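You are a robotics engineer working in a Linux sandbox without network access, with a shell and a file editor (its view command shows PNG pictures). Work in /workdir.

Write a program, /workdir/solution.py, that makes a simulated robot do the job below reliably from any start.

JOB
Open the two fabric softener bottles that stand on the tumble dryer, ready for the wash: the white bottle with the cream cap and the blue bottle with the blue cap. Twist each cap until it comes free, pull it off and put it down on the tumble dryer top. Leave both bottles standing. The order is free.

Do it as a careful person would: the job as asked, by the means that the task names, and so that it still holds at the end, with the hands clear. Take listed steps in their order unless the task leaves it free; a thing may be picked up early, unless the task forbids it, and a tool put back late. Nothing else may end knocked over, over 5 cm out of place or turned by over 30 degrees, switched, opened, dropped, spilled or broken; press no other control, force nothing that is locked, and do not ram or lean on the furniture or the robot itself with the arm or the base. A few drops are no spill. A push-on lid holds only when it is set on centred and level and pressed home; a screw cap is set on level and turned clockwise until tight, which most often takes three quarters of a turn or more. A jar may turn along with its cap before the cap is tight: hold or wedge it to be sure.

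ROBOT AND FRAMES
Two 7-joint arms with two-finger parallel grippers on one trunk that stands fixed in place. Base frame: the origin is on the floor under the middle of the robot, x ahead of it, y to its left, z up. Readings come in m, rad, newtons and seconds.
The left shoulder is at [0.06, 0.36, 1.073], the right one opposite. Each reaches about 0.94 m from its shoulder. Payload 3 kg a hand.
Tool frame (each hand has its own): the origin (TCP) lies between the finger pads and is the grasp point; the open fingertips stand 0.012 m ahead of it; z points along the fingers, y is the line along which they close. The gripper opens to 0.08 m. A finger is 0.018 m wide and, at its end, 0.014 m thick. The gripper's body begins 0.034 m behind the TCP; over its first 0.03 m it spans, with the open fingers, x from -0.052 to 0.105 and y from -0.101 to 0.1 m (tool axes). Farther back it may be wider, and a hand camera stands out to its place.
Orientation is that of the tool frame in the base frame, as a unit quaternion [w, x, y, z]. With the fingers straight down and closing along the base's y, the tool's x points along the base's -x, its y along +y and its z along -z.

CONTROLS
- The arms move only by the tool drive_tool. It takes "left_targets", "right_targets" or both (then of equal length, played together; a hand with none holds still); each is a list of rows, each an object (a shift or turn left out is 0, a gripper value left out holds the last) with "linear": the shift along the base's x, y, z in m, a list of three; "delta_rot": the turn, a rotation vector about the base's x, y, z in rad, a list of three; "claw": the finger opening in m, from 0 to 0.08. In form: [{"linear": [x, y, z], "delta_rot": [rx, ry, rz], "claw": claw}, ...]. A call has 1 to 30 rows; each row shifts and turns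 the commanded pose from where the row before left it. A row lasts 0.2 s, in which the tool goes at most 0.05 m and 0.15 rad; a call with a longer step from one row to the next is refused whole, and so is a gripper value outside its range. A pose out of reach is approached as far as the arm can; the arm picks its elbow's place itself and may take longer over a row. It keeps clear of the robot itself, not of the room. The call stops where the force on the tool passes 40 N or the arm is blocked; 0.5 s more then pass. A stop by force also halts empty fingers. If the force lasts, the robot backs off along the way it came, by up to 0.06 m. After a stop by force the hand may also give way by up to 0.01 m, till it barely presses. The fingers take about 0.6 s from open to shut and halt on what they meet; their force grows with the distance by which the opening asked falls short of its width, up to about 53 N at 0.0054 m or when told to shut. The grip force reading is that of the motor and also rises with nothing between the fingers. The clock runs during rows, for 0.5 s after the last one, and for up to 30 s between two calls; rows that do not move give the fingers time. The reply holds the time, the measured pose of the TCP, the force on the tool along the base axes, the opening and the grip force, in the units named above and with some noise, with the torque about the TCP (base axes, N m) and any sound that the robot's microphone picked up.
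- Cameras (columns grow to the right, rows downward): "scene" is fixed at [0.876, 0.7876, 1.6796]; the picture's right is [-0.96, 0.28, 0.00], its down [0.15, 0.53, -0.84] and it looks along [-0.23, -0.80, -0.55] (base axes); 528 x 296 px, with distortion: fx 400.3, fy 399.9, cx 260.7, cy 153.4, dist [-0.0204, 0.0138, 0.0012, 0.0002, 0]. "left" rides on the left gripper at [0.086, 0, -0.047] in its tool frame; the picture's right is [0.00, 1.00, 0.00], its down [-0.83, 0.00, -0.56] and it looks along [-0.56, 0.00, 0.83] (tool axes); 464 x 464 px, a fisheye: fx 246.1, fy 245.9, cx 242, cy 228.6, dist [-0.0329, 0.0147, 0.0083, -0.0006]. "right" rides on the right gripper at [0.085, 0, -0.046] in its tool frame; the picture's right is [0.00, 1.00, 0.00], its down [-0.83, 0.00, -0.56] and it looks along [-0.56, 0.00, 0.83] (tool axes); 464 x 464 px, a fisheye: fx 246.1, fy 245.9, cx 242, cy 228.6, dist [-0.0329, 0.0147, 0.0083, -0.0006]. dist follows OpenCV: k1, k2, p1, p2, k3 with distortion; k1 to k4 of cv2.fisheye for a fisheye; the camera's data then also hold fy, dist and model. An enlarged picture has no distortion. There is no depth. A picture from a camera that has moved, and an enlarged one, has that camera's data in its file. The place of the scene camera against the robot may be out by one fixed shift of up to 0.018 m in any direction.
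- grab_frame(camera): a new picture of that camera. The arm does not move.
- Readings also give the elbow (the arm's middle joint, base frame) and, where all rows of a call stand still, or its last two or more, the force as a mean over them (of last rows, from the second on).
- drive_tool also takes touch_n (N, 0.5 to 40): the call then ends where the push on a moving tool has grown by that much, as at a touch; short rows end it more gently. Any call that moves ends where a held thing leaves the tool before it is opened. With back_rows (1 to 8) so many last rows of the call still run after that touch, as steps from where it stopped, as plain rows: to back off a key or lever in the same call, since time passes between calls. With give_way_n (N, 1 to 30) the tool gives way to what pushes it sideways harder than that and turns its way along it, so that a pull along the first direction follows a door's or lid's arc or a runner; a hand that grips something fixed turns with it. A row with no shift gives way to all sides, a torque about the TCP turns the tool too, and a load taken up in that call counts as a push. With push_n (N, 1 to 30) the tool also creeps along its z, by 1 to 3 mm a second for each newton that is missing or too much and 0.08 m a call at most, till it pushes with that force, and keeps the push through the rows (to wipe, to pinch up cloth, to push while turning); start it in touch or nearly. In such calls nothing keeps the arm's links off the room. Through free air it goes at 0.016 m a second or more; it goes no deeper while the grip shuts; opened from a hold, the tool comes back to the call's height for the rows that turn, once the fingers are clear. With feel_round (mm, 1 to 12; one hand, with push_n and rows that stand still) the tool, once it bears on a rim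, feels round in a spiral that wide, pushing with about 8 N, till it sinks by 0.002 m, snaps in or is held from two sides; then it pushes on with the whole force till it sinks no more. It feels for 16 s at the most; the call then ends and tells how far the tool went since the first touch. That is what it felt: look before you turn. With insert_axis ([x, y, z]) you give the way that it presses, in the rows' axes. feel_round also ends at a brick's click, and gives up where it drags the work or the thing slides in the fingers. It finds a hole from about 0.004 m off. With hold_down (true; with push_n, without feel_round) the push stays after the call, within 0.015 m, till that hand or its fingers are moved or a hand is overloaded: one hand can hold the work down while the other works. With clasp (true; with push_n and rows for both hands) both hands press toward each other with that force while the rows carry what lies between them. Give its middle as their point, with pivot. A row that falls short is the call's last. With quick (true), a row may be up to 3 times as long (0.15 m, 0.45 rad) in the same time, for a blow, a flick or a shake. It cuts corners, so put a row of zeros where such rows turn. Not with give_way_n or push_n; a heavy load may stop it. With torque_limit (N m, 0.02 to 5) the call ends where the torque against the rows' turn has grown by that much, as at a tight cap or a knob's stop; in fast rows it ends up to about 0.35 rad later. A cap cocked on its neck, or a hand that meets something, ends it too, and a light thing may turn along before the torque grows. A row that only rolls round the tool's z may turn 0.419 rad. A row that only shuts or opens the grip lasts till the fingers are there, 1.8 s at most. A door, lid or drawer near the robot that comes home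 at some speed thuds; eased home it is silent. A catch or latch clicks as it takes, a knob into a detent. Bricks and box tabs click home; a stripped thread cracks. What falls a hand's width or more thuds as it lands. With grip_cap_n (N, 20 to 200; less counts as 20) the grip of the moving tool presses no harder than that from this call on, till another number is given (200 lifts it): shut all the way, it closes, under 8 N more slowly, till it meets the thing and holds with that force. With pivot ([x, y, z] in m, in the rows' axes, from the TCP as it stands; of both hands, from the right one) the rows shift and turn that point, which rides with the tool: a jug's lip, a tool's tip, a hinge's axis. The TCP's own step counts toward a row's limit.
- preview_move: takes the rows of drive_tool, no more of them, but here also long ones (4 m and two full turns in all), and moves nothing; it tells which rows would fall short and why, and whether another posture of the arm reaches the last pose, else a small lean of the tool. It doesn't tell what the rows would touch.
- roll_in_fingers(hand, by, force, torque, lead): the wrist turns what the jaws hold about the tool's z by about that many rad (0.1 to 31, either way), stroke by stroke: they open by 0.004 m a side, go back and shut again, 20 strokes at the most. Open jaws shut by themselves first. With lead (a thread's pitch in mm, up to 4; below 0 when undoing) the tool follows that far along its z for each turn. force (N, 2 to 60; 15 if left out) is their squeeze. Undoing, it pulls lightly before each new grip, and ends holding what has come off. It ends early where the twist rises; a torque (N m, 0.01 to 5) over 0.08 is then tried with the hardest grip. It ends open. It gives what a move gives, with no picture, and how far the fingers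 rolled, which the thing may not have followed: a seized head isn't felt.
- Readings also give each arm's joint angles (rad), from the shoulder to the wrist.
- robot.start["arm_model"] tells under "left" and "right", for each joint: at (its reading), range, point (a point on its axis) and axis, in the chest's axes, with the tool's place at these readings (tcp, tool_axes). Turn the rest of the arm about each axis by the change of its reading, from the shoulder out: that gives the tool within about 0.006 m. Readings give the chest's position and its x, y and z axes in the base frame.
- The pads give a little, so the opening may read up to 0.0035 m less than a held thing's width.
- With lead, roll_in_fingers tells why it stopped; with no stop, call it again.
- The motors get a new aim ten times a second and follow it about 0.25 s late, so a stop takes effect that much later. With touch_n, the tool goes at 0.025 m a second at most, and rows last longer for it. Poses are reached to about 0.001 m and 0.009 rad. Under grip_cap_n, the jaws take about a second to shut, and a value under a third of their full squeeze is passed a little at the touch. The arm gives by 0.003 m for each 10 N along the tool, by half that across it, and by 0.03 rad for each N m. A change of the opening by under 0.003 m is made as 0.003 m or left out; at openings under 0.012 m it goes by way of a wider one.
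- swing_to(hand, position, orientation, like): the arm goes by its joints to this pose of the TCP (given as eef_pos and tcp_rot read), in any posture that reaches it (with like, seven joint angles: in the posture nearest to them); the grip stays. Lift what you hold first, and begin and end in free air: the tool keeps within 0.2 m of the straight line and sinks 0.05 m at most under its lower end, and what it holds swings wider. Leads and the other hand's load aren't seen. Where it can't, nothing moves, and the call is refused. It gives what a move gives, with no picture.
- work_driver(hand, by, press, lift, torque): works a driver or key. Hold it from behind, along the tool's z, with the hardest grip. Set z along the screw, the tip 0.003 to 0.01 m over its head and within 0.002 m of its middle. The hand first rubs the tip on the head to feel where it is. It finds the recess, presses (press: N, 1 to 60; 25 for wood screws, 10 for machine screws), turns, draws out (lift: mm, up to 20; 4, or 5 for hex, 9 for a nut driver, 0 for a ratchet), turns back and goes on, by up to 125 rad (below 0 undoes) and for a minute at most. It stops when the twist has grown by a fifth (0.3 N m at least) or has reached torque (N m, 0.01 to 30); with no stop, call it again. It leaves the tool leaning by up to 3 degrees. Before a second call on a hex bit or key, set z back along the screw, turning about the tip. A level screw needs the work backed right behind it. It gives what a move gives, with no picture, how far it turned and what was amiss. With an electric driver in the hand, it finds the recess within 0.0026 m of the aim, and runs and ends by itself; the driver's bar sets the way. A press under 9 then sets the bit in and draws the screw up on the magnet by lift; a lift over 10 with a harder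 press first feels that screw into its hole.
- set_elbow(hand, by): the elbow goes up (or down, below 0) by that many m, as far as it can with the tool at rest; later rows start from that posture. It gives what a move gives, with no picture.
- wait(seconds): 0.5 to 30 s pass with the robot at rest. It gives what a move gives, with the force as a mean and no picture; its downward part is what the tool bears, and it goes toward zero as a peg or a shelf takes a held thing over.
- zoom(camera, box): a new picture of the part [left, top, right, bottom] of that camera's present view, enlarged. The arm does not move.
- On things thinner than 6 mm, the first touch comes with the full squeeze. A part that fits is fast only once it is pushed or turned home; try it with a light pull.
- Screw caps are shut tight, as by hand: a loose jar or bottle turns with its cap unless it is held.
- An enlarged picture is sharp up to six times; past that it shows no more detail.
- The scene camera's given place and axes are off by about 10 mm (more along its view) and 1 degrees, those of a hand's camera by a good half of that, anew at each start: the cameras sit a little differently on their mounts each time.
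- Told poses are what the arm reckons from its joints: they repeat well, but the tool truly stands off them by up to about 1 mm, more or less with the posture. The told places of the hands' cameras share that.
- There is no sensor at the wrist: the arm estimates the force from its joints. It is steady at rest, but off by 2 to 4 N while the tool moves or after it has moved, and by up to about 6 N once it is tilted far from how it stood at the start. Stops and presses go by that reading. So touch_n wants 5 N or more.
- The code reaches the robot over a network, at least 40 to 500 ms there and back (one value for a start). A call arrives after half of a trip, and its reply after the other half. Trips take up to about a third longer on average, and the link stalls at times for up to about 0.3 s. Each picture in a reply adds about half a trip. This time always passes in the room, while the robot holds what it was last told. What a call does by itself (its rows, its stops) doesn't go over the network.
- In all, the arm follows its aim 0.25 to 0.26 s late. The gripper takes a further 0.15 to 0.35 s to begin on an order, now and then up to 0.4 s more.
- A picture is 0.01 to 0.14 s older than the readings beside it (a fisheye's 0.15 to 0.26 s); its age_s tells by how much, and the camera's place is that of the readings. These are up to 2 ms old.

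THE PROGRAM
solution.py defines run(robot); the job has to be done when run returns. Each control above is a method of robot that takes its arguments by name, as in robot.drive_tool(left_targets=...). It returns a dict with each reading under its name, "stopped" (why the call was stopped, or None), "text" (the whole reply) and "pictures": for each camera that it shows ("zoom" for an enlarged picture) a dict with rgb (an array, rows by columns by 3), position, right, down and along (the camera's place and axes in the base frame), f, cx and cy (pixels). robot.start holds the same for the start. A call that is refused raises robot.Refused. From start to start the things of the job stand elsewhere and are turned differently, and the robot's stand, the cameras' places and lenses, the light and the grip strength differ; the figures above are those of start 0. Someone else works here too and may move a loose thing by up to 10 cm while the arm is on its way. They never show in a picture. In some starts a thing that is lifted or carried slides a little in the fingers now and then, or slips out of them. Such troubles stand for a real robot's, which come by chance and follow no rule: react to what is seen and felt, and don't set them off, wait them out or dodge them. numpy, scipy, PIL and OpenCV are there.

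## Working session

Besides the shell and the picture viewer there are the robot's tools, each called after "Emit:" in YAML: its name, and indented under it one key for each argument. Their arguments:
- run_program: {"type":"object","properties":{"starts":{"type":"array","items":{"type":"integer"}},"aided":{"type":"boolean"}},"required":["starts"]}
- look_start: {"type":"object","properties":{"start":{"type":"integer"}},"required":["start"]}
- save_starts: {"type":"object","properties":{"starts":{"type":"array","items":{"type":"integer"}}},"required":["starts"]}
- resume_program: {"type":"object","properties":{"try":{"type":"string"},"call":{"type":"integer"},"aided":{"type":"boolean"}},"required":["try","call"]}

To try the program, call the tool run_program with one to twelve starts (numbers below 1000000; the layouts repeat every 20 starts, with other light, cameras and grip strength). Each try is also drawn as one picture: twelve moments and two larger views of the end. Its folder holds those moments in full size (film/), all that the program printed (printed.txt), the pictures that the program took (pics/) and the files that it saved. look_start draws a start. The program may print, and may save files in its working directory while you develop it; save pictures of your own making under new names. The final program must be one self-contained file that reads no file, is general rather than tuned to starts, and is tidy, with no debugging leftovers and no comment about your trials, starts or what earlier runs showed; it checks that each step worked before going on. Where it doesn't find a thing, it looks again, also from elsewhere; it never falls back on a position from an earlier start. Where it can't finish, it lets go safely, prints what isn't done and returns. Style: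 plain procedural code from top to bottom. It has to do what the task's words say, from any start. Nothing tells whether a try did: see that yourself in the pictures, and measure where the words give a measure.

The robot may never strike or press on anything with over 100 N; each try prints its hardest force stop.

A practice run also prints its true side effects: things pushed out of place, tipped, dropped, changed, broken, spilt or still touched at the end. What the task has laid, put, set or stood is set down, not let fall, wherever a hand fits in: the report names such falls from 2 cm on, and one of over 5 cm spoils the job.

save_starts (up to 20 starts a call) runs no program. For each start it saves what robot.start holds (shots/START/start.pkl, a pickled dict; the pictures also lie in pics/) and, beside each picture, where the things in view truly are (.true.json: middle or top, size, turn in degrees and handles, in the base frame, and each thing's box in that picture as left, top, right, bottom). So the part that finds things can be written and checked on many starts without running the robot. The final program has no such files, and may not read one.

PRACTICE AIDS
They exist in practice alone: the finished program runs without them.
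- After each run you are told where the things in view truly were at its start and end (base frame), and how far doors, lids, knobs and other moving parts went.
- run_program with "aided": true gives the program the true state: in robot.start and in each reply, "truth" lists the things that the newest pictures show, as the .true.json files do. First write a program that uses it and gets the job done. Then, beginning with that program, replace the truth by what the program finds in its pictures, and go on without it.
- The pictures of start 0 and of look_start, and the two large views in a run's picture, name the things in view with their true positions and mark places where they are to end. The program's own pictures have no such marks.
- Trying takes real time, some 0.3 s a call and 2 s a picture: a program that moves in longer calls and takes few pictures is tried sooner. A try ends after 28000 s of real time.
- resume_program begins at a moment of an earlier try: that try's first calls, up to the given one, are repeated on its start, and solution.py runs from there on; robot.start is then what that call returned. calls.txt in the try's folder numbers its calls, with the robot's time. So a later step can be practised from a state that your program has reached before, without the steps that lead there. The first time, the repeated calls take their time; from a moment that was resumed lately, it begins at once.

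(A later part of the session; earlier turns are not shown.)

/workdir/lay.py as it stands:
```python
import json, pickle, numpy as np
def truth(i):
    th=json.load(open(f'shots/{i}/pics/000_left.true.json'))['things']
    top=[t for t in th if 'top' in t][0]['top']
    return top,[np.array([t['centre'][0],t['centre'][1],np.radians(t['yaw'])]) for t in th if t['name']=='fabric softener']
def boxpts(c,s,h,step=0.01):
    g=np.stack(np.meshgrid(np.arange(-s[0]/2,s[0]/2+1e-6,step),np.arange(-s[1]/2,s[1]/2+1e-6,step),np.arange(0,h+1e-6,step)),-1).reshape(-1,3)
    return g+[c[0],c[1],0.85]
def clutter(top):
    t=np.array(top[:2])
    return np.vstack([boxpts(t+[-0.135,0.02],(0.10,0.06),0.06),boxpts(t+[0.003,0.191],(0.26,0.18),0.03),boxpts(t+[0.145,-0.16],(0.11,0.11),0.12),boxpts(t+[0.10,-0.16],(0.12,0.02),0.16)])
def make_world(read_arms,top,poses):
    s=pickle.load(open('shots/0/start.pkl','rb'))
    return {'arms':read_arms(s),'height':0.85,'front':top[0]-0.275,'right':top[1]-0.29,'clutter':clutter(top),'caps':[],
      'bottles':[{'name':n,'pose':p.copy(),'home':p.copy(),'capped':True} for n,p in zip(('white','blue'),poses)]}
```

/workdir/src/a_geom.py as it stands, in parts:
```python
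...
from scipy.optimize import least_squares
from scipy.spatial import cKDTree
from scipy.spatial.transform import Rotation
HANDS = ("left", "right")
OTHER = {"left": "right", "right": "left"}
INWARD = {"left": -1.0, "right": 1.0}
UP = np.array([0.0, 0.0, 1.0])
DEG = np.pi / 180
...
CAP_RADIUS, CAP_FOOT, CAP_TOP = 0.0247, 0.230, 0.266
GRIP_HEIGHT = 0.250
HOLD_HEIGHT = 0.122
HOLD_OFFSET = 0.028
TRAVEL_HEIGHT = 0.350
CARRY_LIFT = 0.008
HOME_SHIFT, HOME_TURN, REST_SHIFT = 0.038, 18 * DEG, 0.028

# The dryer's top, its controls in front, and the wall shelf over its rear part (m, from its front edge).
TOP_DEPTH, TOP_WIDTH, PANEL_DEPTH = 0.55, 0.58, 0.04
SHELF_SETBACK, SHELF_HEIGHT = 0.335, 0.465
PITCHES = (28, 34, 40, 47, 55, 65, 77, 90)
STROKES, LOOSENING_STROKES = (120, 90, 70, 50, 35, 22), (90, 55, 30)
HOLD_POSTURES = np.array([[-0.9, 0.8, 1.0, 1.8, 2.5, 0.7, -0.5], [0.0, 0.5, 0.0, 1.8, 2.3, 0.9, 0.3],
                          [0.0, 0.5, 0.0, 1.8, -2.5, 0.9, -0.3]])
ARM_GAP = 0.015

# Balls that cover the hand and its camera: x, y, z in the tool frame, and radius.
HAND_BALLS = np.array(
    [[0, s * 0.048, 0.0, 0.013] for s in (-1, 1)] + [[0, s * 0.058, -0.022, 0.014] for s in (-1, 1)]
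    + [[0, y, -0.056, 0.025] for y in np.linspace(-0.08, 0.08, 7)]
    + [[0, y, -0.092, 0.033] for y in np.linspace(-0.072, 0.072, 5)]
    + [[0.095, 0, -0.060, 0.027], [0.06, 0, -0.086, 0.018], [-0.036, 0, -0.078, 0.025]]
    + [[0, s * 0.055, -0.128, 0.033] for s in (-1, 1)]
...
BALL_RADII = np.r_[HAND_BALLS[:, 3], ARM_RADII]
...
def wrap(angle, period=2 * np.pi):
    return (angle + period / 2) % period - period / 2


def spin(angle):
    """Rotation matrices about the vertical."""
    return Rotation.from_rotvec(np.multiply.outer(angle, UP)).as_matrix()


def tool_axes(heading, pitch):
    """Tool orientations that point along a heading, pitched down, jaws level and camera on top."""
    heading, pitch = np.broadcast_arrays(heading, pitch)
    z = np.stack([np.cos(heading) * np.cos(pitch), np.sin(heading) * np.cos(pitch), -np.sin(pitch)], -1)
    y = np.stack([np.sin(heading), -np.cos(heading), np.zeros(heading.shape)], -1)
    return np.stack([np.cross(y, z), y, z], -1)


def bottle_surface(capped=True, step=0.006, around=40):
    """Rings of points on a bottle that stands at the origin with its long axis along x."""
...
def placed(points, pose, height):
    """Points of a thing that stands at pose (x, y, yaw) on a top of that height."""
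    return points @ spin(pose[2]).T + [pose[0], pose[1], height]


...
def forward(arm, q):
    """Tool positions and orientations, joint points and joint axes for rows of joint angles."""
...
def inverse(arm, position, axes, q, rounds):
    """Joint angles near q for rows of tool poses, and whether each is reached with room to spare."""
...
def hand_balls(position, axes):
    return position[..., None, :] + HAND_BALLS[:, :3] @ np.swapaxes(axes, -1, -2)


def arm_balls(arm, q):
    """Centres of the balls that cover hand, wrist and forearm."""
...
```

View /workdir/t.png

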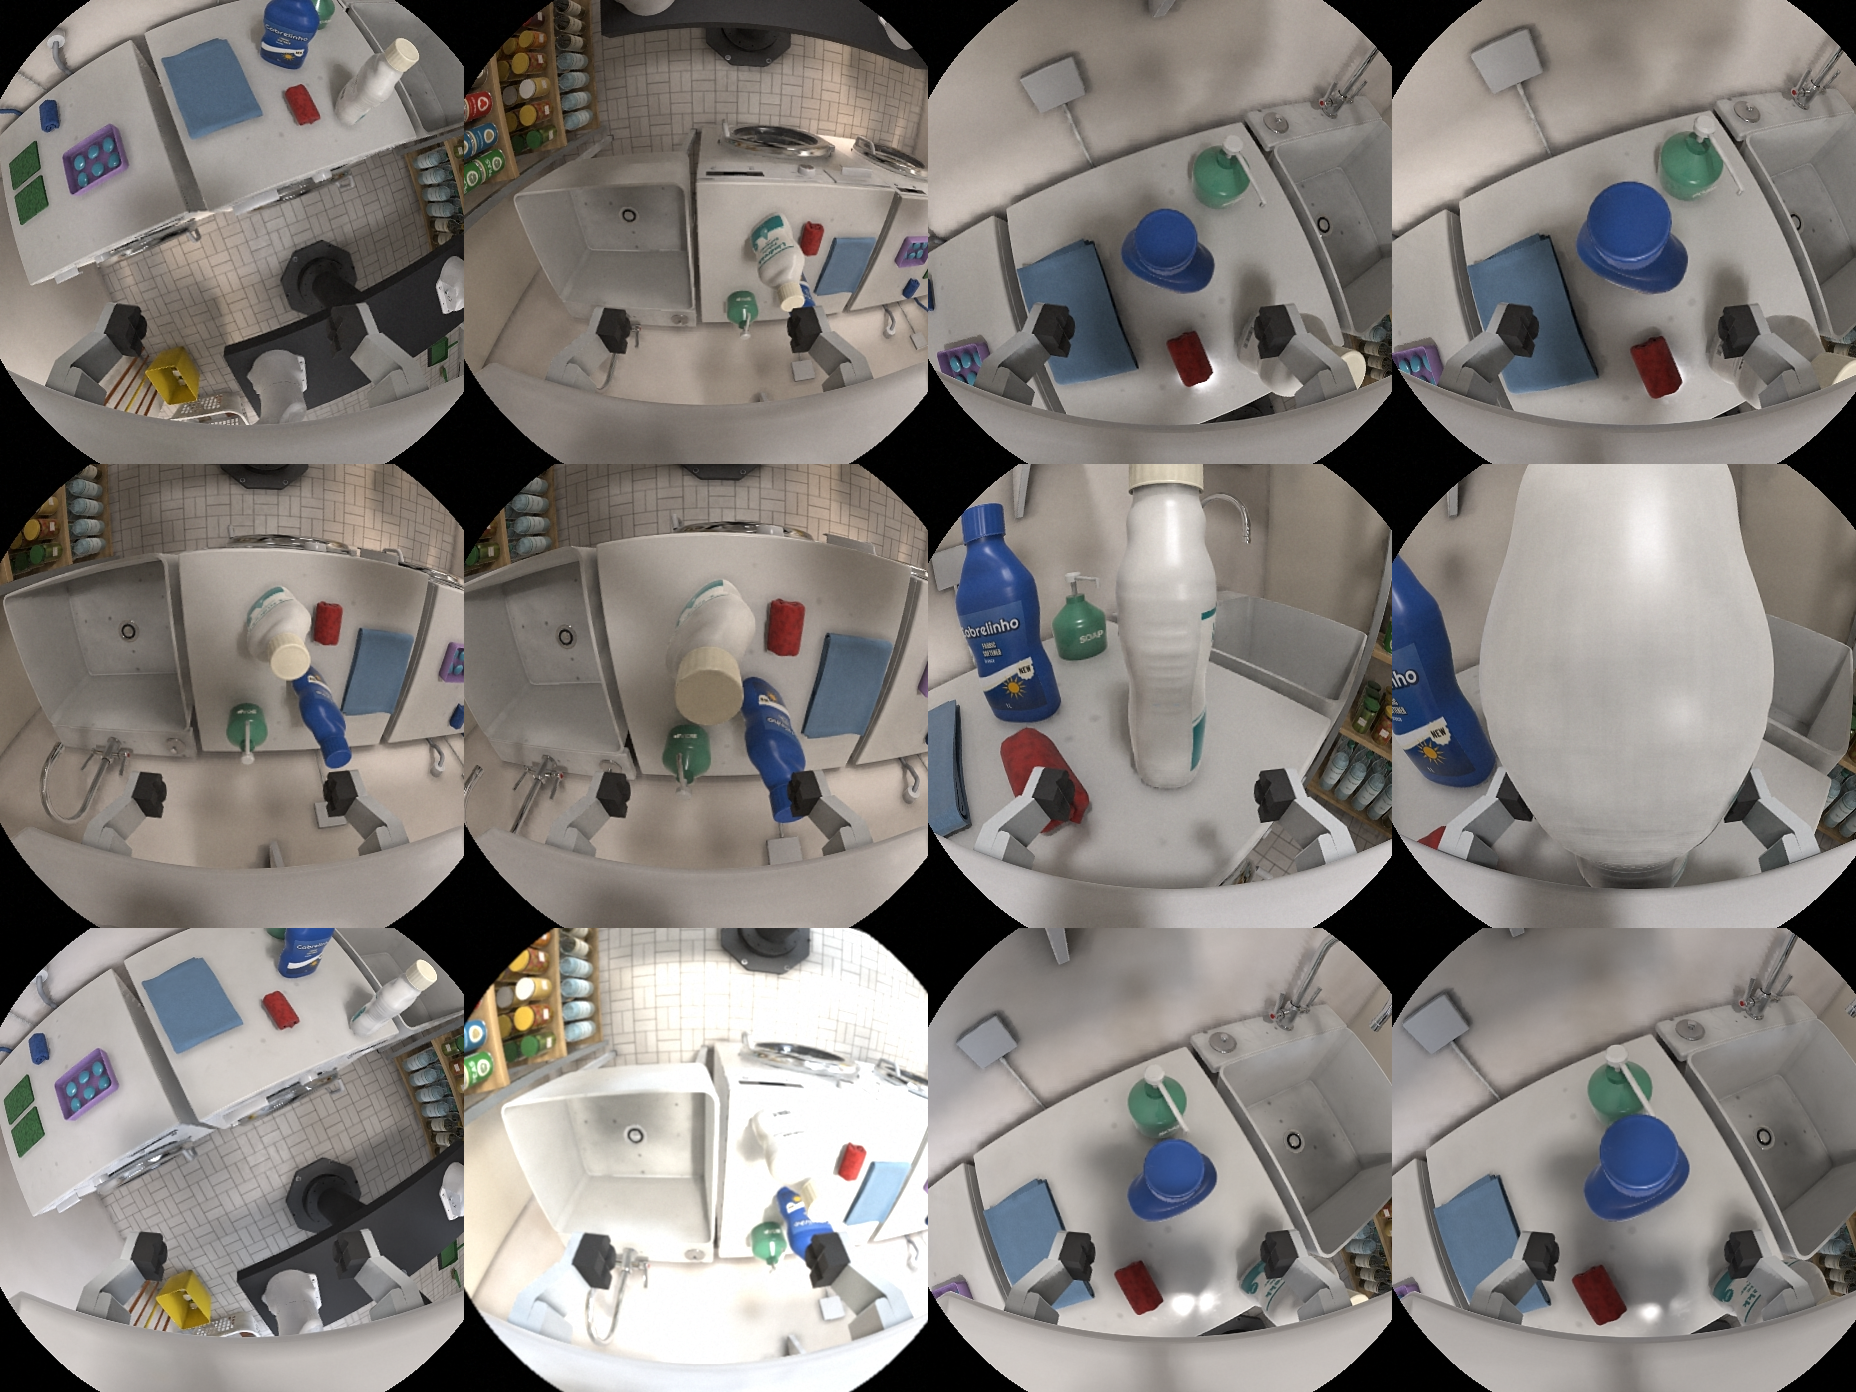

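```bash
cd /workdir && cp -r src src_v0 && cat > src/b_plan.py <<'EOF'


# ---------------------------------------------------------------- planning

def things(world, without=None):
    """Search tree of all that stands on the top, but for one bottle."""
    parts = [world["clutter"], [[0.0, 0.0, -1.0]]]
    for bottle in world["bottles"]:
        if bottle is not without:
            parts.append(placed(bottle_surface(bottle["capped"]).reshape(-1, 3), bottle["pose"], world["height"]))
        if bottle["cap_at"] is not None:
            parts.append(bottle_surface()[-8:].reshape(-1, 3) + [*bottle["cap_at"], world["height"] - CAP_FOOT])
    return cKDTree(np.vstack(parts))


def room_for(world, tree, centres, radii, other_arm=None):
    """The least gap that each set of balls leaves to the things, the furniture and the other arm."""
    x, z = centres[..., 0] - world["front"], centres[..., 2] - world["height"]
    gap = np.minimum(tree.query(centres, distance_upper_bound=0.12)[0], 0.12)
    gap = np.minimum(gap, np.hypot(np.maximum(-PANEL_DEPTH - x, 0), np.maximum(z, 0)))
    gap = np.minimum(gap, np.hypot(np.maximum(SHELF_SETBACK - x, 0), np.maximum(SHELF_HEIGHT - z, 0)))
    if other_arm is not None:
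        apart = np.linalg.norm(centres[..., None, :] - other_arm, axis=-1) - BALL_RADII
        gap = np.minimum(gap, apart.min(-1) - ARM_GAP)
    return (gap - radii).min(-1)


def edge_room(world, places):
    """How far places lie inside the rim of the top."""
    x, y = places[..., 0] - world["front"], places[..., 1] - world["right"]
    return np.minimum.reduce([x, y, TOP_DEPTH - x, TOP_WIDTH - y])


def follow(world, tree, hand, positions, axes, seeds, margin, other_arm=None, balls=slice(None)):
    """Track candidate tool paths; gives the indices of those that work, their gaps and joint angles."""
    arm = world["arms"][hand]
    to_flange = positions - 0.21 * axes[..., 2] - arm["point"][0]
    along = (to_flange * axes[..., 2]).sum(-1)
    across = np.sqrt(np.maximum((to_flange ** 2).sum(-1) - along ** 2, 0))
    keep = np.flatnonzero((np.hypot(along, across - 0.088) < 0.718).all(1))
    gaps = room_for(world, tree, hand_balls(positions[keep], axes[keep])[..., balls, :], HAND_BALLS[balls, 3])
    keep = keep[gaps.min(1) > margin]
    q, gap, track = seeds[keep], np.full(len(keep), 1.0), np.zeros((len(positions), positions.shape[1], 7))
    for k in range(positions.shape[1]):
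        if not len(keep):
            break
        q, reached = inverse(arm, positions[keep, k], axes[keep, k], q, 14 if k else 30)
        gap = np.minimum(gap, room_for(world, tree, arm_balls(arm, q)[:, balls], BALL_RADII[balls], other_arm))
        good = reached & (gap > margin)
        if k:
            good &= np.abs(q - track[keep, k - 1]).max(1) < 1.1
        keep, q, gap = keep[good], q[good], gap[good]
        track[keep, k] = q
    return keep, gap, track[keep]


def bearing(world, hand, place):
    offset = np.asarray(place)[..., :2] - world["arms"][hand]["point"][0, :2]
    return np.arctan2(offset[..., 1], offset[..., 0])


def way_in(world, position, axes, back):
    """The two poses before a grip: overhead, and backed off along the fingers."""
    near = position - back * axes[..., 2]
    over = near.copy()
    over[..., 2] = np.maximum(near[..., 2], world["height"] + TRAVEL_HEIGHT)
    return over, near


def risk(world, hand, track, gap):
    """A cost for narrow gaps and for postures near a joint's end or near full stretch."""
    limits = world["arms"][hand]["range"]
    spare = np.minimum(track - limits[:, 0], limits[:, 1] - track).min((1, 2))
    stretch = np.maximum(0.95 - track[:, :, 3].min(1), 0)
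    return 25 * np.maximum(0.03 - gap, 0) + 1.5 * np.maximum(0.3 - spare, 0) + stretch


def in_steps(route, shift, turn):
    """The poses of a route, no farther apart than that."""
    stops = [route[0]]
    for a, b in zip(route, route[1:]):
        stops += list(np.linspace(a, b, int(max(np.hypot(*(b - a)[:2]) / shift, abs(b[2] - a[2]) / turn)) + 2)[1:])
    return np.array(stops)


def cap_grips(world, bottle, route, margin, hands=HANDS, other_arm=None):
    """Grips on the cap that can take it along a route of bottle poses, the best first."""
    tree, stops, grips = things(world, bottle), in_steps(route, 0.05, 25 * DEG), []
    turns = stops[:, 2] - stops[0, 2]
    pitch, slew = (v.ravel() * DEG for v in np.meshgrid(PITCHES, np.arange(-200, 31, 10)))
    pitch, slew = (v[np.cos(slew) * np.cos(pitch) > -0.05] for v in (pitch, slew))
    for hand in hands:
        aim = bearing(world, hand, stops[0])
        heading = aim + INWARD[hand] * slew
        axes = tool_axes(heading[:, None] + turns, pitch[:, None])
        middle = np.c_[stops[:, :2], np.full(len(stops), world["height"] + GRIP_HEIGHT)] + 0 * axes[..., 0]
        (over, near), (last, off) = (way_in(world, middle[:, k], axes[:, k], CAP_APPROACH) for k in (0, -1))
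        positions = np.concatenate([np.stack([over, near], 1), middle, np.stack([off, last], 1)], 1)
        axes = axes[:, np.r_[0, 0, 0:len(stops), -1, -1]]
        seeds = np.tile([INWARD[hand] * aim, 0.6, 0.0, 1.3, 0.0, 0.0, 0.0], (len(pitch), 1))
        seeds[:, 5], seeds[:, 6] = np.maximum(pitch - 0.2, 0.45), np.maximum(-np.pi - slew, -3.5)
        keep, gap, track = follow(world, tree, hand, positions, axes, seeds, margin, other_arm)
        cost = risk(world, hand, track, gap) + 0.3 * np.abs(75 * DEG - pitch[keep]) + 0.02 * np.abs(slew[keep])
        grips += [{"hand": hand, "heading": heading[i], "pitch": pitch[i], "turn": turns[-1], "track": t, "cost": c}
                  for i, t, c in zip(keep, track, cost)]
    return sorted(grips, key=lambda grip: grip["cost"])


def stroke_grips(world, bottle, pose, margin, strokes, hands=HANDS, other_arm=None):
    """Grips for unscrewing at that pose, the best first; long strokes count for a little."""
    grips = []
    for stroke in np.multiply(strokes, DEG):
        if grips and grips[0]["cost"] < 0.2 / stroke:
            break
        found = cap_grips(world, bottle, [pose, pose + [0, 0, stroke]], margin, hands, other_arm)
        grips = sorted(grips + [dict(g, cost=g["cost"] + 0.2 / stroke) for g in found], key=lambda g: g["cost"])
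    return grips


def floor_plan(world, bottle):
    """Over the top, the signed distance to the other things as seen from above."""
    points = things(world, bottle).data
    taken = np.zeros((int(TOP_DEPTH / CELL) + 1, int(TOP_WIDTH / CELL) + 1), bool)
    cells = np.rint((points[edge_room(world, points) > 0, :2] - [world["front"], world["right"]]) / CELL).astype(int)
    taken[tuple(np.minimum(cells, np.array(taken.shape) - 1).T)] = True
    taken[-1] = True
    taken = ndimage.binary_fill_holes(taken | ndimage.binary_closing(taken, np.ones((3, 3))))
    return CELL * (ndimage.distance_transform_edt(~taken) - ndimage.distance_transform_edt(taken))


def bottle_room(world, floor, poses):
    """The gap round a bottle at each of these poses, or how safely it stands off the rim."""
    outline = np.vstack([bottle_surface(around=24)[2], np.zeros(3)])
    points = (outline @ np.swapaxes(spin(poses[:, 2]), 1, 2))[..., :2] + poses[:, None, :2]
    cells = np.moveaxis(points - [world["front"], world["right"]], -1, 0) / CELL
    gap = ndimage.map_coordinates(floor, cells, order=1, mode="nearest").min(1)
    return np.minimum(gap, edge_room(world, poses) - 0.025)


def explore(world, bottle, start):
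    """The cheapest ways for a bottle from start to a lattice of poses all over the front of the top."""
    floor = floor_plan(world, bottle)
    lows = [world["front"] - start[0], world["right"] - start[1], -140 * DEG]
    spans, steps = [0.42, TOP_WIDTH, 281 * DEG], [0.02, 0.02, 10 * DEG]
    marks = [s * np.arange(min(np.ceil(a / s), 0), max((a + b) / s, 1)) for a, b, s in zip(lows, spans, steps)]
    lattice = start + np.stack(np.meshgrid(*marks, indexing="ij"), -1)
    poses, index = lattice.reshape(-1, 3), np.arange(lattice.size // 3).reshape(lattice.shape[:3])
    gaps = bottle_room(world, floor, poses)
    toll = 1 + (np.maximum(0.025 - gaps, 0) / 0.008) ** 3
    links = [(index[1:], index[:-1], 0.02), (index[:, 1:], index[:, :-1], 0.02),
             (index[1:, 1:], index[:-1, :-1], 0.028), (index[1:, :-1], index[:-1, 1:], 0.028),
             (index[..., 1:], index[..., :-1], 0.008 + 0.02 * (lattice[..., 1:, 0] - world["front"]))]
    here, there, cost = (np.concatenate([v.ravel() for v in column]) for column in
                         zip(*[(a, b, length * (toll[a] + toll[b]) / 2) for a, b, length in links]))
    origin = np.argmin(np.abs(poses - start).sum(1))
    costs, before = dijkstra(csr_matrix((cost, (here, there)), shape=(len(poses),) * 2), directed=False,
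                             indices=origin, return_predecessors=True)
    return {"floor": floor, "poses": poses, "gaps": gaps, "costs": costs, "before": before, "origin": origin}


def route_to(world, ways, goal):
    """A route of few straight legs to the goal; None if it would get more cramped than at its ends."""
    miss = np.linalg.norm((ways["poses"] - goal) * [1, 1, 0.08], axis=1)
    node, nodes = np.argmin(np.where(miss < 0.02, ways["costs"] + 30 * miss, np.inf)), [goal]
    while node >= 0:
        nodes.append(ways["poses"][node])
        node = ways["before"][node]
    nodes = np.array(nodes[::-1])
    gaps = np.minimum(bottle_room(world, ways["floor"], nodes), 0.022)
    route, k = [nodes[0]], 0
    while k < len(nodes) - 1:
        for j in range(len(nodes) - 1, k, -1):
            gap = bottle_room(world, ways["floor"], in_steps(nodes[[k, j]], 0.01, 10 * DEG)).min()
            if gap > gaps[k:j + 1].min() - 0.002:
                break
        if gap < min(0.006, gaps[0] - 0.003, gaps[-1] - 0.003):
            return None
        route.append(nodes[j])
        k = j
    return np.array(route)


def plan_carry(world, bottle, route, margin, splits=2):
    """Legs (route, grip) that take a bottle along a route, with new grips on the way if one will not do."""
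    grips = cap_grips(world, bottle, route, margin)
    if grips:
        return [(route, grips[0])]
    if not splits or not all(cap_grips(world, bottle, route[[k]], margin) for k in (0, -1)):
        return None
    stops = in_steps(route, 0.03, 10 * DEG)
    effort = np.r_[0, np.cumsum(np.linalg.norm(np.diff(stops, axis=0), axis=1))]
    half = np.argmin(np.abs(effort - effort[-1] / 2))
    first = plan_carry(world, bottle, stops[:half + 1], margin, splits - 1)
    second = first and plan_carry(world, bottle, stops[half:], margin, splits - 1)
    return second and first + second


def hold_paths(world, poses):
    """Tool paths to the waist of bottles at these poses, along their yaw."""
    axes = tool_axes(poses[:, 2], 0.0)
    grip = poses * [1, 1, 0] + (world["height"] + HOLD_HEIGHT) * UP - HOLD_OFFSET * axes[:, :, 2]
    over, near = way_in(world, grip, axes, HOLD_APPROACH)
    positions = np.stack([over, (2 * over + near) / 3, (over + 2 * near) / 3, near, grip], 1)
    return positions, np.repeat(axes[:, None], 5, 1)


def body_holds(world, bottle, poses, margin):
    """Holds on the body: the best one of each hand for each pose that has one."""
    tree, holds = things(world, bottle), {}
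    for hand in HANDS:
        aim = bearing(world, hand, poses)
        slew = wrap(poses[:, 2] - aim - INWARD[hand] * 15 * DEG, np.pi)
        usable = np.flatnonzero(np.abs(slew) < 50 * DEG)
        heading = (aim + INWARD[hand] * 15 * DEG + slew)[usable]
        positions, axes = hold_paths(world, np.c_[poses[usable, :2], heading])
        for posture in HOLD_POSTURES:
            seeds = np.tile(posture, (len(usable), 1))
            seeds[:, 0] += INWARD[hand] * aim[usable]
            keep, gap, track = follow(world, tree, hand, positions, axes, seeds, margin)
            for i, t, c in zip(keep, track, risk(world, hand, track, gap)):
                if (hand, i) not in holds or c < holds[hand, i]["cost"]:
                    holds[hand, i] = {"hand": hand, "pose": poses[usable[i]], "heading": heading[i],
                                      "track": t, "cost": c}
    return list(holds.values())


def twist_grips(world, bottle, pose, holder, q, margin):
    """Grips on the cap for the free hand, while the holder stands in posture q."""
    balls = arm_balls(world["arms"][holder], q[None])[0]
    return stroke_grips(world, bottle, pose, margin, LOOSENING_STROKES, [OTHER[holder]], balls)


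def plan_station(world, bottle, margin):
    """Where to loosen the cap: a bottle pose with a hold on the body and a stroke for the other hand."""
    ways = explore(world, bottle, bottle["pose"])
    x, away = ways["poses"][:, 0] - world["front"], np.hypot(*(ways["poses"] - bottle["pose"])[:, :2].T)
    costs = 1.5 * ways["costs"] + 0.25 + 15 * np.maximum(0.025 - ways["gaps"], 0)
    costs[ways["origin"]] = 0
    sparse = (np.rint((ways["poses"] - bottle["pose"])[:, :2] / 0.02).sum(1) % 2 == 0) | (away < 0.03)
    nodes = np.flatnonzero((costs == 0) | (sparse & (ways["gaps"] > margin) & (x < 0.3) & (costs < 1.2)))
    lookup, options = cKDTree(ways["poses"][nodes]), []
    for hold in body_holds(world, bottle, ways["poses"][nodes], margin):
        cost = hold["cost"] + costs[nodes[lookup.query(hold["pose"])[1]]]
        twister = OTHER[hold["hand"]]
        stretch = np.hypot(*(hold["pose"][:2] - world["arms"][twister]["point"][0, :2]))
        crowding = INWARD[twister] * (bearing(world, twister, hold["pose"]) - hold["heading"])
        options.append((cost + 4.0 * max(stretch - 0.72, 0) + 0.5 * max(0.35 - crowding, 0), cost, hold))
    best = None
    for guess, cost, hold in sorted(options, key=lambda option: option[0])[:40]:
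        if best and guess + 0.2 > best["cost"]:
            break
        twists = twist_grips(world, bottle, hold["pose"], hold["hand"], hold["track"][-1], margin)
        if not twists or (best and cost + twists[0]["cost"] > best["cost"]):
            continue
        route = route_to(world, ways, hold["pose"])
        if route is not None and (np.allclose(route[0], route[-1]) or plan_carry(world, bottle, route, margin)):
            best = {"hold": hold, "twist": twists[0], "cost": cost + twists[0]["cost"]}
    return best


def plan_parking(world, bottle, other, margin):
    """A place for the other bottle that leaves this one a good station, and that station."""
    ways, was, best = explore(world, other, other["pose"]), other["pose"], None
    poses = ways["poses"]
    nodes = np.flatnonzero((ways["gaps"] > 0.02) & (np.abs(poses[:, 2] - was[2]) < 35 * DEG) & (ways["costs"] < 0.7)
                           & (poses[:, 0] < max(world["front"] + 0.28, was[0])))
    lane = np.linspace(bottle["pose"][:2], [world["front"], 0.0], 20)
    merit = np.minimum(cKDTree(lane).query(poses[nodes, :2])[0], 0.22) - 0.12 * ways["costs"][nodes]
    for _ in range(5):
        if not len(nodes) or (best and best["cost"] < FAIR_COST):
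            break
        pose = poses[nodes[np.argmax(merit)]]
        apart = np.hypot(*(poses[nodes, :2] - pose[:2]).T) > 0.09
        nodes, merit = nodes[apart], merit[apart]
        route = route_to(world, ways, pose)
        if route is None or not plan_carry(world, other, route, margin):
            continue
        other["pose"] = pose
        station = plan_station(world, bottle, margin)
        other["pose"] = was
        if station and (best is None or station["cost"] < best["cost"]):
            best = dict(station, parking=pose)
    return best


def plan_cap_place(world, hand, pitch, q, margin):
    """Where and how a hand in posture q, with a cap taken at that pitch, can set it down."""
    tree = things(world)
    x, y = np.meshgrid(np.arange(0.05, 0.34, 0.025), np.arange(0.05, TOP_WIDTH - 0.049, 0.025))
    places = np.c_[x.ravel() + world["front"], y.ravel() + world["right"], np.full(x.size, world["height"] + 0.015)]
    places = places[tree.query(places)[0] > CAP_RADIUS + 0.025, :2]
    index, slew, tilt = (v.ravel() for v in np.meshgrid(
        np.arange(len(places)), np.array([-90, -60, -40, -20, 0, 15]) * DEG, np.array([0, 10, 20]) * DEG))
    index, slew, tilt = (v[(pitch + tilt < 65 * DEG) | (tilt == 0)] for v in (index, slew, tilt))
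    heading = bearing(world, hand, places[index]) + INWARD[hand] * slew
    axes = tool_axes(heading, pitch + tilt)
    down = np.c_[places[index], np.full(len(index), world["height"] + GRIP_HEIGHT - CAP_FOOT + 0.004)]
    over = down * [1, 1, 0] + (world["height"] + CAP_CARRY_HEIGHT) * UP
    start, start_axes = (v[0] for v in forward(world["arms"][hand], q[None])[:2])
    start[2] = over[0, 2] if len(over) else 0
    first = np.arctan2(start_axes[0, 1], -start_axes[1, 1])
    wound = INWARD[hand] * (-np.pi - q[6] - slew)
    swing = wrap(heading - first + wound) - wound
    share = np.array([0.0, 0.25, 0.5, 0.75])
    positions = np.concatenate([start + share[:, None] * (over - start)[:, None],
                                np.linspace(over, down, 6, axis=1)], 1)
    axes = np.concatenate([tool_axes(first + share * swing[:, None], pitch + share * tilt[:, None]),
                           np.repeat(axes[:, None], 6, 1)], 1)
    keep, gap, track = follow(world, tree, hand, positions, axes, np.tile(q, (len(index), 1)), margin,
                              balls=slice(2, None))
    if not len(keep):
        return None
    cost = (risk(world, hand, track, gap) + 3.0 * tilt[keep] + 0.05 * np.abs(swing[keep])
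            + 0.5 * np.linalg.norm((down[keep] - start)[:, :2], axis=1)
            + 6.0 * np.maximum(0.09 - edge_room(world, down[keep]), 0))
    best = np.argmin(cost)
    return {"place": down[keep[best], :2], "swing": swing[keep[best]], "tilt": tilt[keep[best]],
            "track": track[best], "cost": cost[best]}


def plan_finish(world, bottle, pose, margin):
    """A grip that can run the cap off at that pose and then set it down."""
    was, tried, best = bottle["pose"], set(), None
    for grip in stroke_grips(world, bottle, pose, margin, STROKES):
        if (grip["hand"], grip["pitch"]) in tried or len(tried) > 3 or (best and grip["cost"] + 0.3 > best["cost"]):
            continue
        tried.add((grip["hand"], grip["pitch"]))
        bottle.update(pose=pose, capped=False)
        place = plan_cap_place(world, grip["hand"], grip["pitch"], grip["track"][-1], margin)
        bottle.update(pose=was, capped=True)
        if place and (best is None or grip["cost"] + place["cost"] < best["cost"]):
            best = dict(grip, cost=grip["cost"] + place["cost"], pose=pose, place=place)
    return best


def plan_end_pose(world, bottle, margin):
    """Where the bottle is to end: at home, or a little nearer to a hand if that gives room for the strokes."""
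    floor, best = floor_plan(world, bottle), None
    headings = [bearing(world, hand, bottle["home"]) + np.pi for hand in HANDS] + [2.0, -2.0]
    poses = bottle["home"] + np.array([[0, 0, 0]] + [[np.cos(h), np.sin(h), 0] for h in headings]) * END_SHIFT
    gaps = bottle_room(world, floor, poses)
    for k, pose in enumerate(poses):
        finish = (k == 0 or gaps[k] > min(margin, gaps[0])) and plan_finish(world, bottle, pose, margin)
        if finish and (best is None or finish["cost"] + 0.15 < best["cost"]):
            best = finish
        if best and best["cost"] < 0.7:
            break
    return best
EOF
python3 - <<'EOF'
import re
s=open('/workdir/src/a_geom.py').read()
s=s.replace("from scipy.spatial import cKDTree","from scipy.sparse import csr_matrix\nfrom scipy.sparse.csgraph import dijkstra\nfrom scipy.spatial import cKDTree")
s=s.replace("TRAVEL_HEIGHT = 0.350\n","TRAVEL_HEIGHT = 0.350\nCAP_CARRY_HEIGHT = 0.315\nCAP_APPROACH, HOLD_APPROACH = 0.060, 0.065\n")
s=s.replace("HOME_SHIFT, HOME_TURN, REST_SHIFT","HOME_SHIFT, HOME_TURN, END_SHIFT")
s=s.replace("ARM_GAP = 0.015\n","ARM_GAP = 0.015\nCELL = 0.005\nFAIR_COST = 1.6\n")
open('/workdir/src/a_geom.py','w').write(s)
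s=open('/workdir/lay.py').read()
s=s.replace("'capped':True}","'capped':True,'cap_at':None}")
open('/workdir/lay.py','w').write(s)
EOF
cat > t4.py <<'EOF'
exec(open('src/a_geom.py').read()+open('src/b_plan.py').read())
import lay,time,sys
np.set_printoptions(precision=3,suppress=True)
def g(x): return '%s p%d h%d t%d c%.2f'%(x['hand'][0],round(x['pitch']/DEG),x['heading']/DEG,round(x['turn']/DEG),x['cost'])
def s(st,b): return 'st %s %d %s q5 %.1f c%.2f / %s = c%.2f'%(st['hold']['pose'][:2],round((st['hold']['pose'][2]-b['pose'][2])/DEG),st['hold']['hand'][0],st['hold']['track'][-1,4],st['hold']['cost'],g(st['twist']),st['cost']) if st else 'NONE'
for i in map(int,sys.argv[1:]):
    w=lay.make_world(read_arms,*lay.truth(i))
    for b,o in (w['bottles'],w['bottles'][::-1]):
        t=time.time(); rest=plan_end_pose(w,b,0.01); t1=time.time()-t; st=plan_station(w,b,0.01)
        print(i,b['pose'][:2],'%.1f/%.1fs'%(t1,time.time()-t),end=' ')
        if rest: print('end',(rest['pose']-b['home'])[:2],g(rest),'tilt',round(rest['place']['tilt']/DEG),end=' | ')
        print(s(st,b))
        if not st or st['cost']>FAIR_COST:
            t=time.time(); p=plan_parking(w,b,o,0.01); print('       park %.1fs'%(time.time()-t),p and p['parking'],s(p,b))
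        sys.stdout.flush()
EOF
(OMP_NUM_THREADS=1 python3 t4.py 0 1 2 3 4 5 6 7 8 9 > o1.txt 2>&1 & OMP_NUM_THREADS=1 python3 t4.py 10 11 12 13 14 15 16 17 18 19 > o2.txt 2>&1; wait); cat o1.txt o2.txt
```

```text
0 [ 0.696 -0.061] 0.4/9.3s end [0. 0.] r p77 h-54 t90 c0.48 tilt 0 | st [ 0.676 -0.041] 40 l q5 -2.4 c0.00 / r p77 h-32 t55 c0.28 = c0.63
0 [0.876 0.043] 1.8/10.6s end [-0.026  0.01 ] l p55 h-21 t35 c0.70 tilt 0 | st [ 0.636 -0.157] -10 r q5 2.5 c0.00 / l p65 h-11 t30 c0.92 = c1.82
       park 4.8s [ 0.856 -0.181 -0.75 ] st [ 0.736 -0.097] -50 l q5 -2.3 c0.00 / r p77 h-28 t55 c0.25 = c0.88
1 [ 0.629 -0.043] 0.4/2.2s end [0. 0.] l p77 h-35 t90 c0.40 tilt 0 | st [ 0.629 -0.043] 0 l q5 2.4 c0.00 / r p90 h-80 t55 c0.41 = c0.41
1 [ 0.784 -0.126] 0.5/3.7s end [0. 0.] r p55 h-52 t70 c0.62 tilt 0 | st [ 0.644 -0.186] -10 r q5 2.5 c0.01 / l p55 h-13 t30 c1.00 = c1.52
2 [ 0.679 -0.126] 0.6/7.3s end [0. 0.] r p77 h-59 t90 c0.57 tilt 0 | st [ 0.679 -0.126] -70 l q5 -2.4 c0.00 / r p77 h-39 t55 c0.24 = c0.60
2 [ 0.837 -0.091] 0.3/3.4s end [0. 0.] r p55 h-20 t50 c0.68 tilt 0 | st [ 0.637 -0.011] -40 l q5 -2.6 c0.03 / r p77 h-38 t30 c0.42 = c1.34
3 [ 0.685 -0.079] 0.4/5.3s end [0. 0.] r p77 h-55 t90 c0.55 tilt 0 | st [ 0.685 -0.079] 30 l q5 -2.4 c0.00 / r p77 h-35 t55 c0.25 = c0.55
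3 [0.849 0.006] 1.1/4.8s end [0. 0.] l p55 h-34 t35 c0.82 tilt 0 | st [ 0.629 -0.174] -10 l q5 -2.4 c0.00 / r p77 h-11 t30 c0.57 = c1.48
4 [ 0.7   -0.033] 0.5/3.2s end [0. 0.] l p65 h-31 t70 c0.52 tilt 0 | st [ 0.7   -0.033] 0 l q5 -2.3 c0.00 / r p77 h-32 t55 c0.32 = c0.32
4 [0.878 0.015] 2.8/6.7s end [-0.026  0.011] l p55 h-32 t35 c0.87 tilt 0 | st [ 0.638 -0.145] -80 l q5 -2.4 c0.00 / r p77 h-29 t55 c0.47 = c1.42
5 [ 0.847 -0.059] 0.6/3.3s end [0. 0.] r p47 h-19 t50 c0.54 tilt 0 | st [ 0.747 -0.119] 10 l q5 -2.5 c0.00 / r p77 h-40 t55 c0.25 = c0.84
5 [0.908 0.072] 5.4/5.8s end [-0.027  0.009] l p47 h-18 t35 c1.04 tilt 0 | NONE
       park 4.8s [ 0.807 -0.179 -0.419] st [ 0.708 -0.048] 70 l q5 -2.5 c0.00 / r p77 h-34 t55 c0.24 = c0.98
6 [ 0.879 -0.146] 0.4/3.2s end [0. 0.] r p55 h-15 t35 c0.65 tilt 0 | st [ 0.739 -0.086] -10 l q5 -2.3 c0.00 / r p77 h-28 t55 c0.24 = c0.76
6 [ 0.909 -0.008] 13.4/24.6s end [-0.026  0.011] l p40 h-23 t22 c0.96 tilt 0 | st [0.689 0.012] -60 r q5 -2.6 c0.00 / l p77 h-18 t55 c0.23 = c0.91
7 [ 0.658 -0.11 ] 0.8/8.1s end [0. 0.] r p77 h-57 t90 c0.57 tilt 0 | st [ 0.658 -0.09 ] -40 l q5 -2.4 c0.00 / r p77 h-35 t55 c0.24 = c0.58
7 [0.841 0.031] 0.7/4.7s end [0. 0.] l p55 h-22 t35 c0.71 tilt 0 | st [ 0.641 -0.009] 10 l q5 -2.6 c0.12 / r p77 h-48 t30 c0.56 = c1.70
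       park 3.3s [ 0.738 -0.19   0.559] st [ 0.701 -0.029] 20 l q5 -2.4 c0.00 / r p77 h-32 t55 c0.26 = c0.84
8 [ 0.661 -0.006] 0.4/5.0s end [0. 0.] l p77 h-41 t90 c0.40 tilt 0 | st [ 0.661 -0.006] 20 l q5 -2.4 c0.00 / r p77 h-29 t55 c0.24 = c0.52
8 [0.924 0.102] 5.0/12.5s end [-0.027  0.008] l p34 h-46 t50 c1.63 tilt 0 | st [ 0.624 -0.118] 0 r q5 -2.6 c0.07 / l p77 h-40 t55 c0.57 = c1.60
       park 4.1s [ 0.841 -0.126 -0.384] st [0.724 0.022] 0 r q5 -2.4 c0.00 / l p77 h-26 t55 c0.31 = c0.91
9 [ 0.833 -0.202] 0.6/4.8s end [0. 0.] r p55 h-48 t70 c0.41 tilt 0 | st [ 0.773 -0.182] -30 l q5 -2.4 c0.00 / r p77 h-35 t55 c0.30 = c0.78
9 [ 0.859 -0.001] 2.4/9.6s end [-0.026  0.012] r p47 h-14 t50 c0.55 tilt 0 | st [ 0.739 -0.081] -70 l q5 -2.3 c0.00 / r p77 h-27 t55 c0.25 = c0.85
10 [ 0.674 -0.146] 0.6/3.0s end [0. 0.] r p65 h-70 t90 c0.62 tilt 0 | st [ 0.674 -0.146] 0 l q5 1.5 c0.00 / r p90 h-100 t55 c0.40 = c0.40
10 [ 0.889 -0.058] 2.5/5.8s end [-0.025  0.013] r p55 h-8 t35 c0.97 tilt 0 | st [ 0.689 -0.018] 40 l q5 2.5 c0.00 / r p77 h-51 t30 c0.46 = c1.10
11 [ 0.867 -0.129] 1.6/3.1s end [0. 0.] r p55 h-24 t50 c0.74 tilt 0 | st [ 0.687 -0.189] -70 l q5 -2.2 c0.06 / r p77 h-34 t55 c0.25 = c0.96
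11 [ 0.705 -0.045] 0.6/5.4s end [0. 0.] l p65 h-42 t70 c0.51 tilt 0 | st [ 0.705 -0.045] -60 l q5 -2.5 c0.00 / r p77 h-33 t55 c0.25 = c0.58
12 [ 0.836 -0.125] 0.5/5.4s end [0. 0.] r p55 h-33 t50 c0.46 tilt 0 | st [ 0.756 -0.125] 40 l q5 -2.5 c0.00 / r p77 h-41 t55 c0.27 = c0.72
12 [0.946 0.06 ] 4.3/11.9s end [-0.027  0.009] l p28 h-18 t35 c1.63 tilt 10 | NONE
       park 27.8s None NONE
13 [ 0.652 -0.184] 0.5/3.1s end [0. 0.] r p77 h-73 t90 c0.59 tilt 0 | st [ 0.652 -0.184] 40 l q5 -2.4 c0.00 / r p77 h-43 t55 c0.26 = c0.56
13 [ 0.719 -0.038] 0.3/3.1s end [0. 0.] r p77 h-33 t70 c0.57 tilt 0 | st [ 0.639 -0.038] -10 r q5 -2.4 c0.00 / l p77 h-24 t55 c0.26 = c0.64
14 [ 0.663 -0.225] 0.5/2.8s end [0. 0.] r p65 h-77 t90 c0.50 tilt 0 | st [ 0.663 -0.225] 0 l q5 2.1 c0.00 / r p90 h-97 t55 c0.38 = c0.38
14 [ 0.859 -0.041] 2.1/5.8s end [0. 0.] r p47 h-18 t50 c0.74 tilt 0 | st [ 0.679 -0.101] 0 l q5 2.5 c0.02 / r p77 h-77 t55 c0.33 = c0.91
15 [ 0.614 -0.161] 0.6/1.4s end [0. 0.] r p77 h-70 t90 c0.58 tilt 0 | st [ 0.614 -0.161] 0 r q5 -2.6 c0.00 / l p77 h-33 t30 c0.53 = c0.53
15 [ 0.752 -0.098] 0.3/4.9s end [0. 0.] r p65 h-49 t70 c0.62 tilt 0 | st [ 0.632 -0.018] 0 l q5 -2.4 c0.00 / r p77 h-29 t55 c0.32 = c0.80
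16 [ 0.739 -0.184] 1.0/6.7s end [0. 0.] r p77 h-65 t90 c0.49 tilt 0 | st [ 0.739 -0.184] 0 l q5 -2.7 c0.19 / r p77 h-55 t55 c0.32 = c0.51
16 [ 0.928 -0.013] 4.1/6.5s end [-0.026  0.011] l p34 h-23 t22 c1.46 tilt 0 | st [ 0.668 -0.073] -50 l q5 -2.3 c0.00 / r p77 h-34 t55 c0.28 = c1.04
17 [ 0.863 -0.027] 13.5/17.7s end [-0.026 -0.011] r p55 h2 t22 c0.74 tilt 0 | st [ 0.743 -0.107] 0 l q5 -2.2 c0.00 / r p77 h-29 t55 c0.26 = c0.74
17 [0.84 0.1 ] 0.4/1.0s end [0. 0.] l p55 h-18 t22 c0.85 tilt 0 | NONE
       park 3.9s [ 0.823 -0.147 -0.017] st [ 0.72 -0.06] 0 l q5 -2.3 c0.00 / r p77 h-25 t55 c0.27 = c0.97
18 [ 0.705 -0.083] 0.5/8.2s end [0. 0.] r p77 h-56 t90 c0.49 tilt 0 | st [ 0.705 -0.083] -30 l q5 -2.3 c0.00 / r p77 h-26 t55 c0.29 = c0.58
18 [0.624 0.14 ] 0.3/4.0s end [0. 0.] l p55 h-21 t120 c0.74 tilt 0 | st [0.644 0.16 ] -10 r q5 -2.5 c0.00 / l p77 h-8 t55 c0.25 = c0.56
19 [ 0.82  -0.084] 1.1/6.5s end [0. 0.] r p47 h-40 t70 c0.51 tilt 0 | st [ 0.64  -0.064] -10 r q5 -2.5 c0.00 / l p77 h-26 t55 c0.23 = c0.78
19 [0.607 0.097] 0.7/1.6s end [0. 0.] l p77 h-25 t120 c0.35 tilt 0 | st [0.607 0.097] 0 l q5 1.8 c0.00 / r p90 h-90 t55 c0.53 = c0.53
```

```bash
cd /workdir && python3 - <<'EOF'
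s=open('/workdir/src/b_plan.py').read()
old=s[s.index("def way_in("):s.index("def risk(")]
new='''def way_in(world, position, axes, back, farthest):
    """The two poses before a grip: overhead, and backed off along the fingers."""
    along, level = axes[..., 2], world["height"] + TRAVEL_HEIGHT
    rise = (level - position[..., 2:]) / np.maximum(-along[..., 2:], 0.01)
    over = position - np.clip(rise, back, farthest) * along
    over[..., 2] = np.maximum(over[..., 2], level)
    return over, position - back * along


'''
s=s.replace(old,new)
s=s.replace("axes[:, k], CAP_APPROACH) for","axes[:, k], *CAP_APPROACH) for").replace("grip, axes, HOLD_APPROACH)","grip, axes, *HOLD_APPROACH)")
open('/workdir/src/b_plan.py','w').write(s)
s=open('/workdir/src/a_geom.py').read()
s=s.replace("CAP_APPROACH, HOLD_APPROACH = 0.060, 0.065","CAP_APPROACH, HOLD_APPROACH = (0.055, 0.140), (0.065, 0.065)")
open('/workdir/src/a_geom.py','w').write(s)
EOF
OMP_NUM_THREADS=1 python3 t4.py 12 8 &
cat > t6.py <<'EOF'
exec(open('src/a_geom.py').read()+open('src/b_plan.py').read())
import lay
np.set_printoptions(precision=3,suppress=True)
w=lay.make_world(read_arms,*lay.truth(0))
for hand in HANDS:
  for p,h,pt in [((0.40,0.42,1.36),25,45),((0.36,0.45,1.36),25,45),((0.50,0.22,1.33),15,40),((0.60,0.10,1.30),15,55),((0.58,0.30,1.28),40,45)]:
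    s=-INWARD[hand]
    q,ok=inverse(w['arms'][hand],np.array([[p[0],s*p[1],p[2]]]),tool_axes(np.array([-s*h*DEG]),pt*DEG),np.array([[0,-0.45,0,1.9,0,1.0,-3.0]]),40)
    print(hand,p,q,ok)
EOF
python3 t6.py; wait
```

```text
left (0.4, 0.42, 1.36) [[ 0.3   -1.065 -0.372  2.382 -0.014  1.059 -3.588]] [ True]
left (0.36, 0.45, 1.36) [[ 0.303 -1.187 -0.419  2.39  -0.081  1.162 -3.588]] [ True]
left (0.5, 0.22, 1.33) [[ 0.191 -0.719  0.099  2.42   0.073  0.566 -3.151]] [ True]
left (0.6, 0.1, 1.3) [[ 0.14  -0.211  0.301  1.929 -0.065  0.814 -2.919]] [ True]
left (0.58, 0.3, 1.28) [[ 1.015 -0.691 -0.802  2.255 -0.169  0.685 -3.588]] [ True]
right (0.4, 0.42, 1.36) [[ 0.299 -1.065 -0.371  2.382 -0.013  1.059 -3.588]] [ True]
right (0.36, 0.45, 1.36) [[ 0.303 -1.187 -0.418  2.391 -0.081  1.162 -3.588]] [ True]
right (0.5, 0.22, 1.33) [[ 0.191 -0.72   0.1    2.421  0.073  0.566 -3.15 ]] [ True]
right (0.6, 0.1, 1.3) [[ 0.14  -0.211  0.302  1.929 -0.066  0.815 -2.919]] [ True]
right (0.58, 0.3, 1.28) [[ 1.014 -0.691 -0.801  2.256 -0.168  0.685 -3.588]] [ True]
12 [ 0.836 -0.125] 0.6/6.6s end [0. 0.] r p65 h-23 t50 c0.36 tilt 0 | st [ 0.756 -0.125] 40 l q5 -2.5 c0.00 / r p77 h-41 t55 c0.27 = c0.72
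12 [0.946 0.06 ] 11.0/14.3s end [-0.027  0.009] l p40 h-18 t22 c1.12 tilt 0 | st [ 0.706 -0.02 ] -60 l q5 -2.5 c0.00 / r p77 h-32 t55 c0.24 = c1.01
8 [ 0.661 -0.006] 0.4/4.8s end [0. 0.] l p77 h-41 t90 c0.40 tilt 0 | st [ 0.661 -0.006] 20 l q5 -2.4 c0.00 / r p77 h-29 t55 c0.24 = c0.52
8 [0.924 0.102] 5.8/8.6s end [-0.027  0.008] l p47 h-46 t50 c1.06 tilt 0 | st [ 0.644 -0.138] -10 l q5 -2.2 c0.00 / r p77 h-29 t55 c0.41 = c1.27
```

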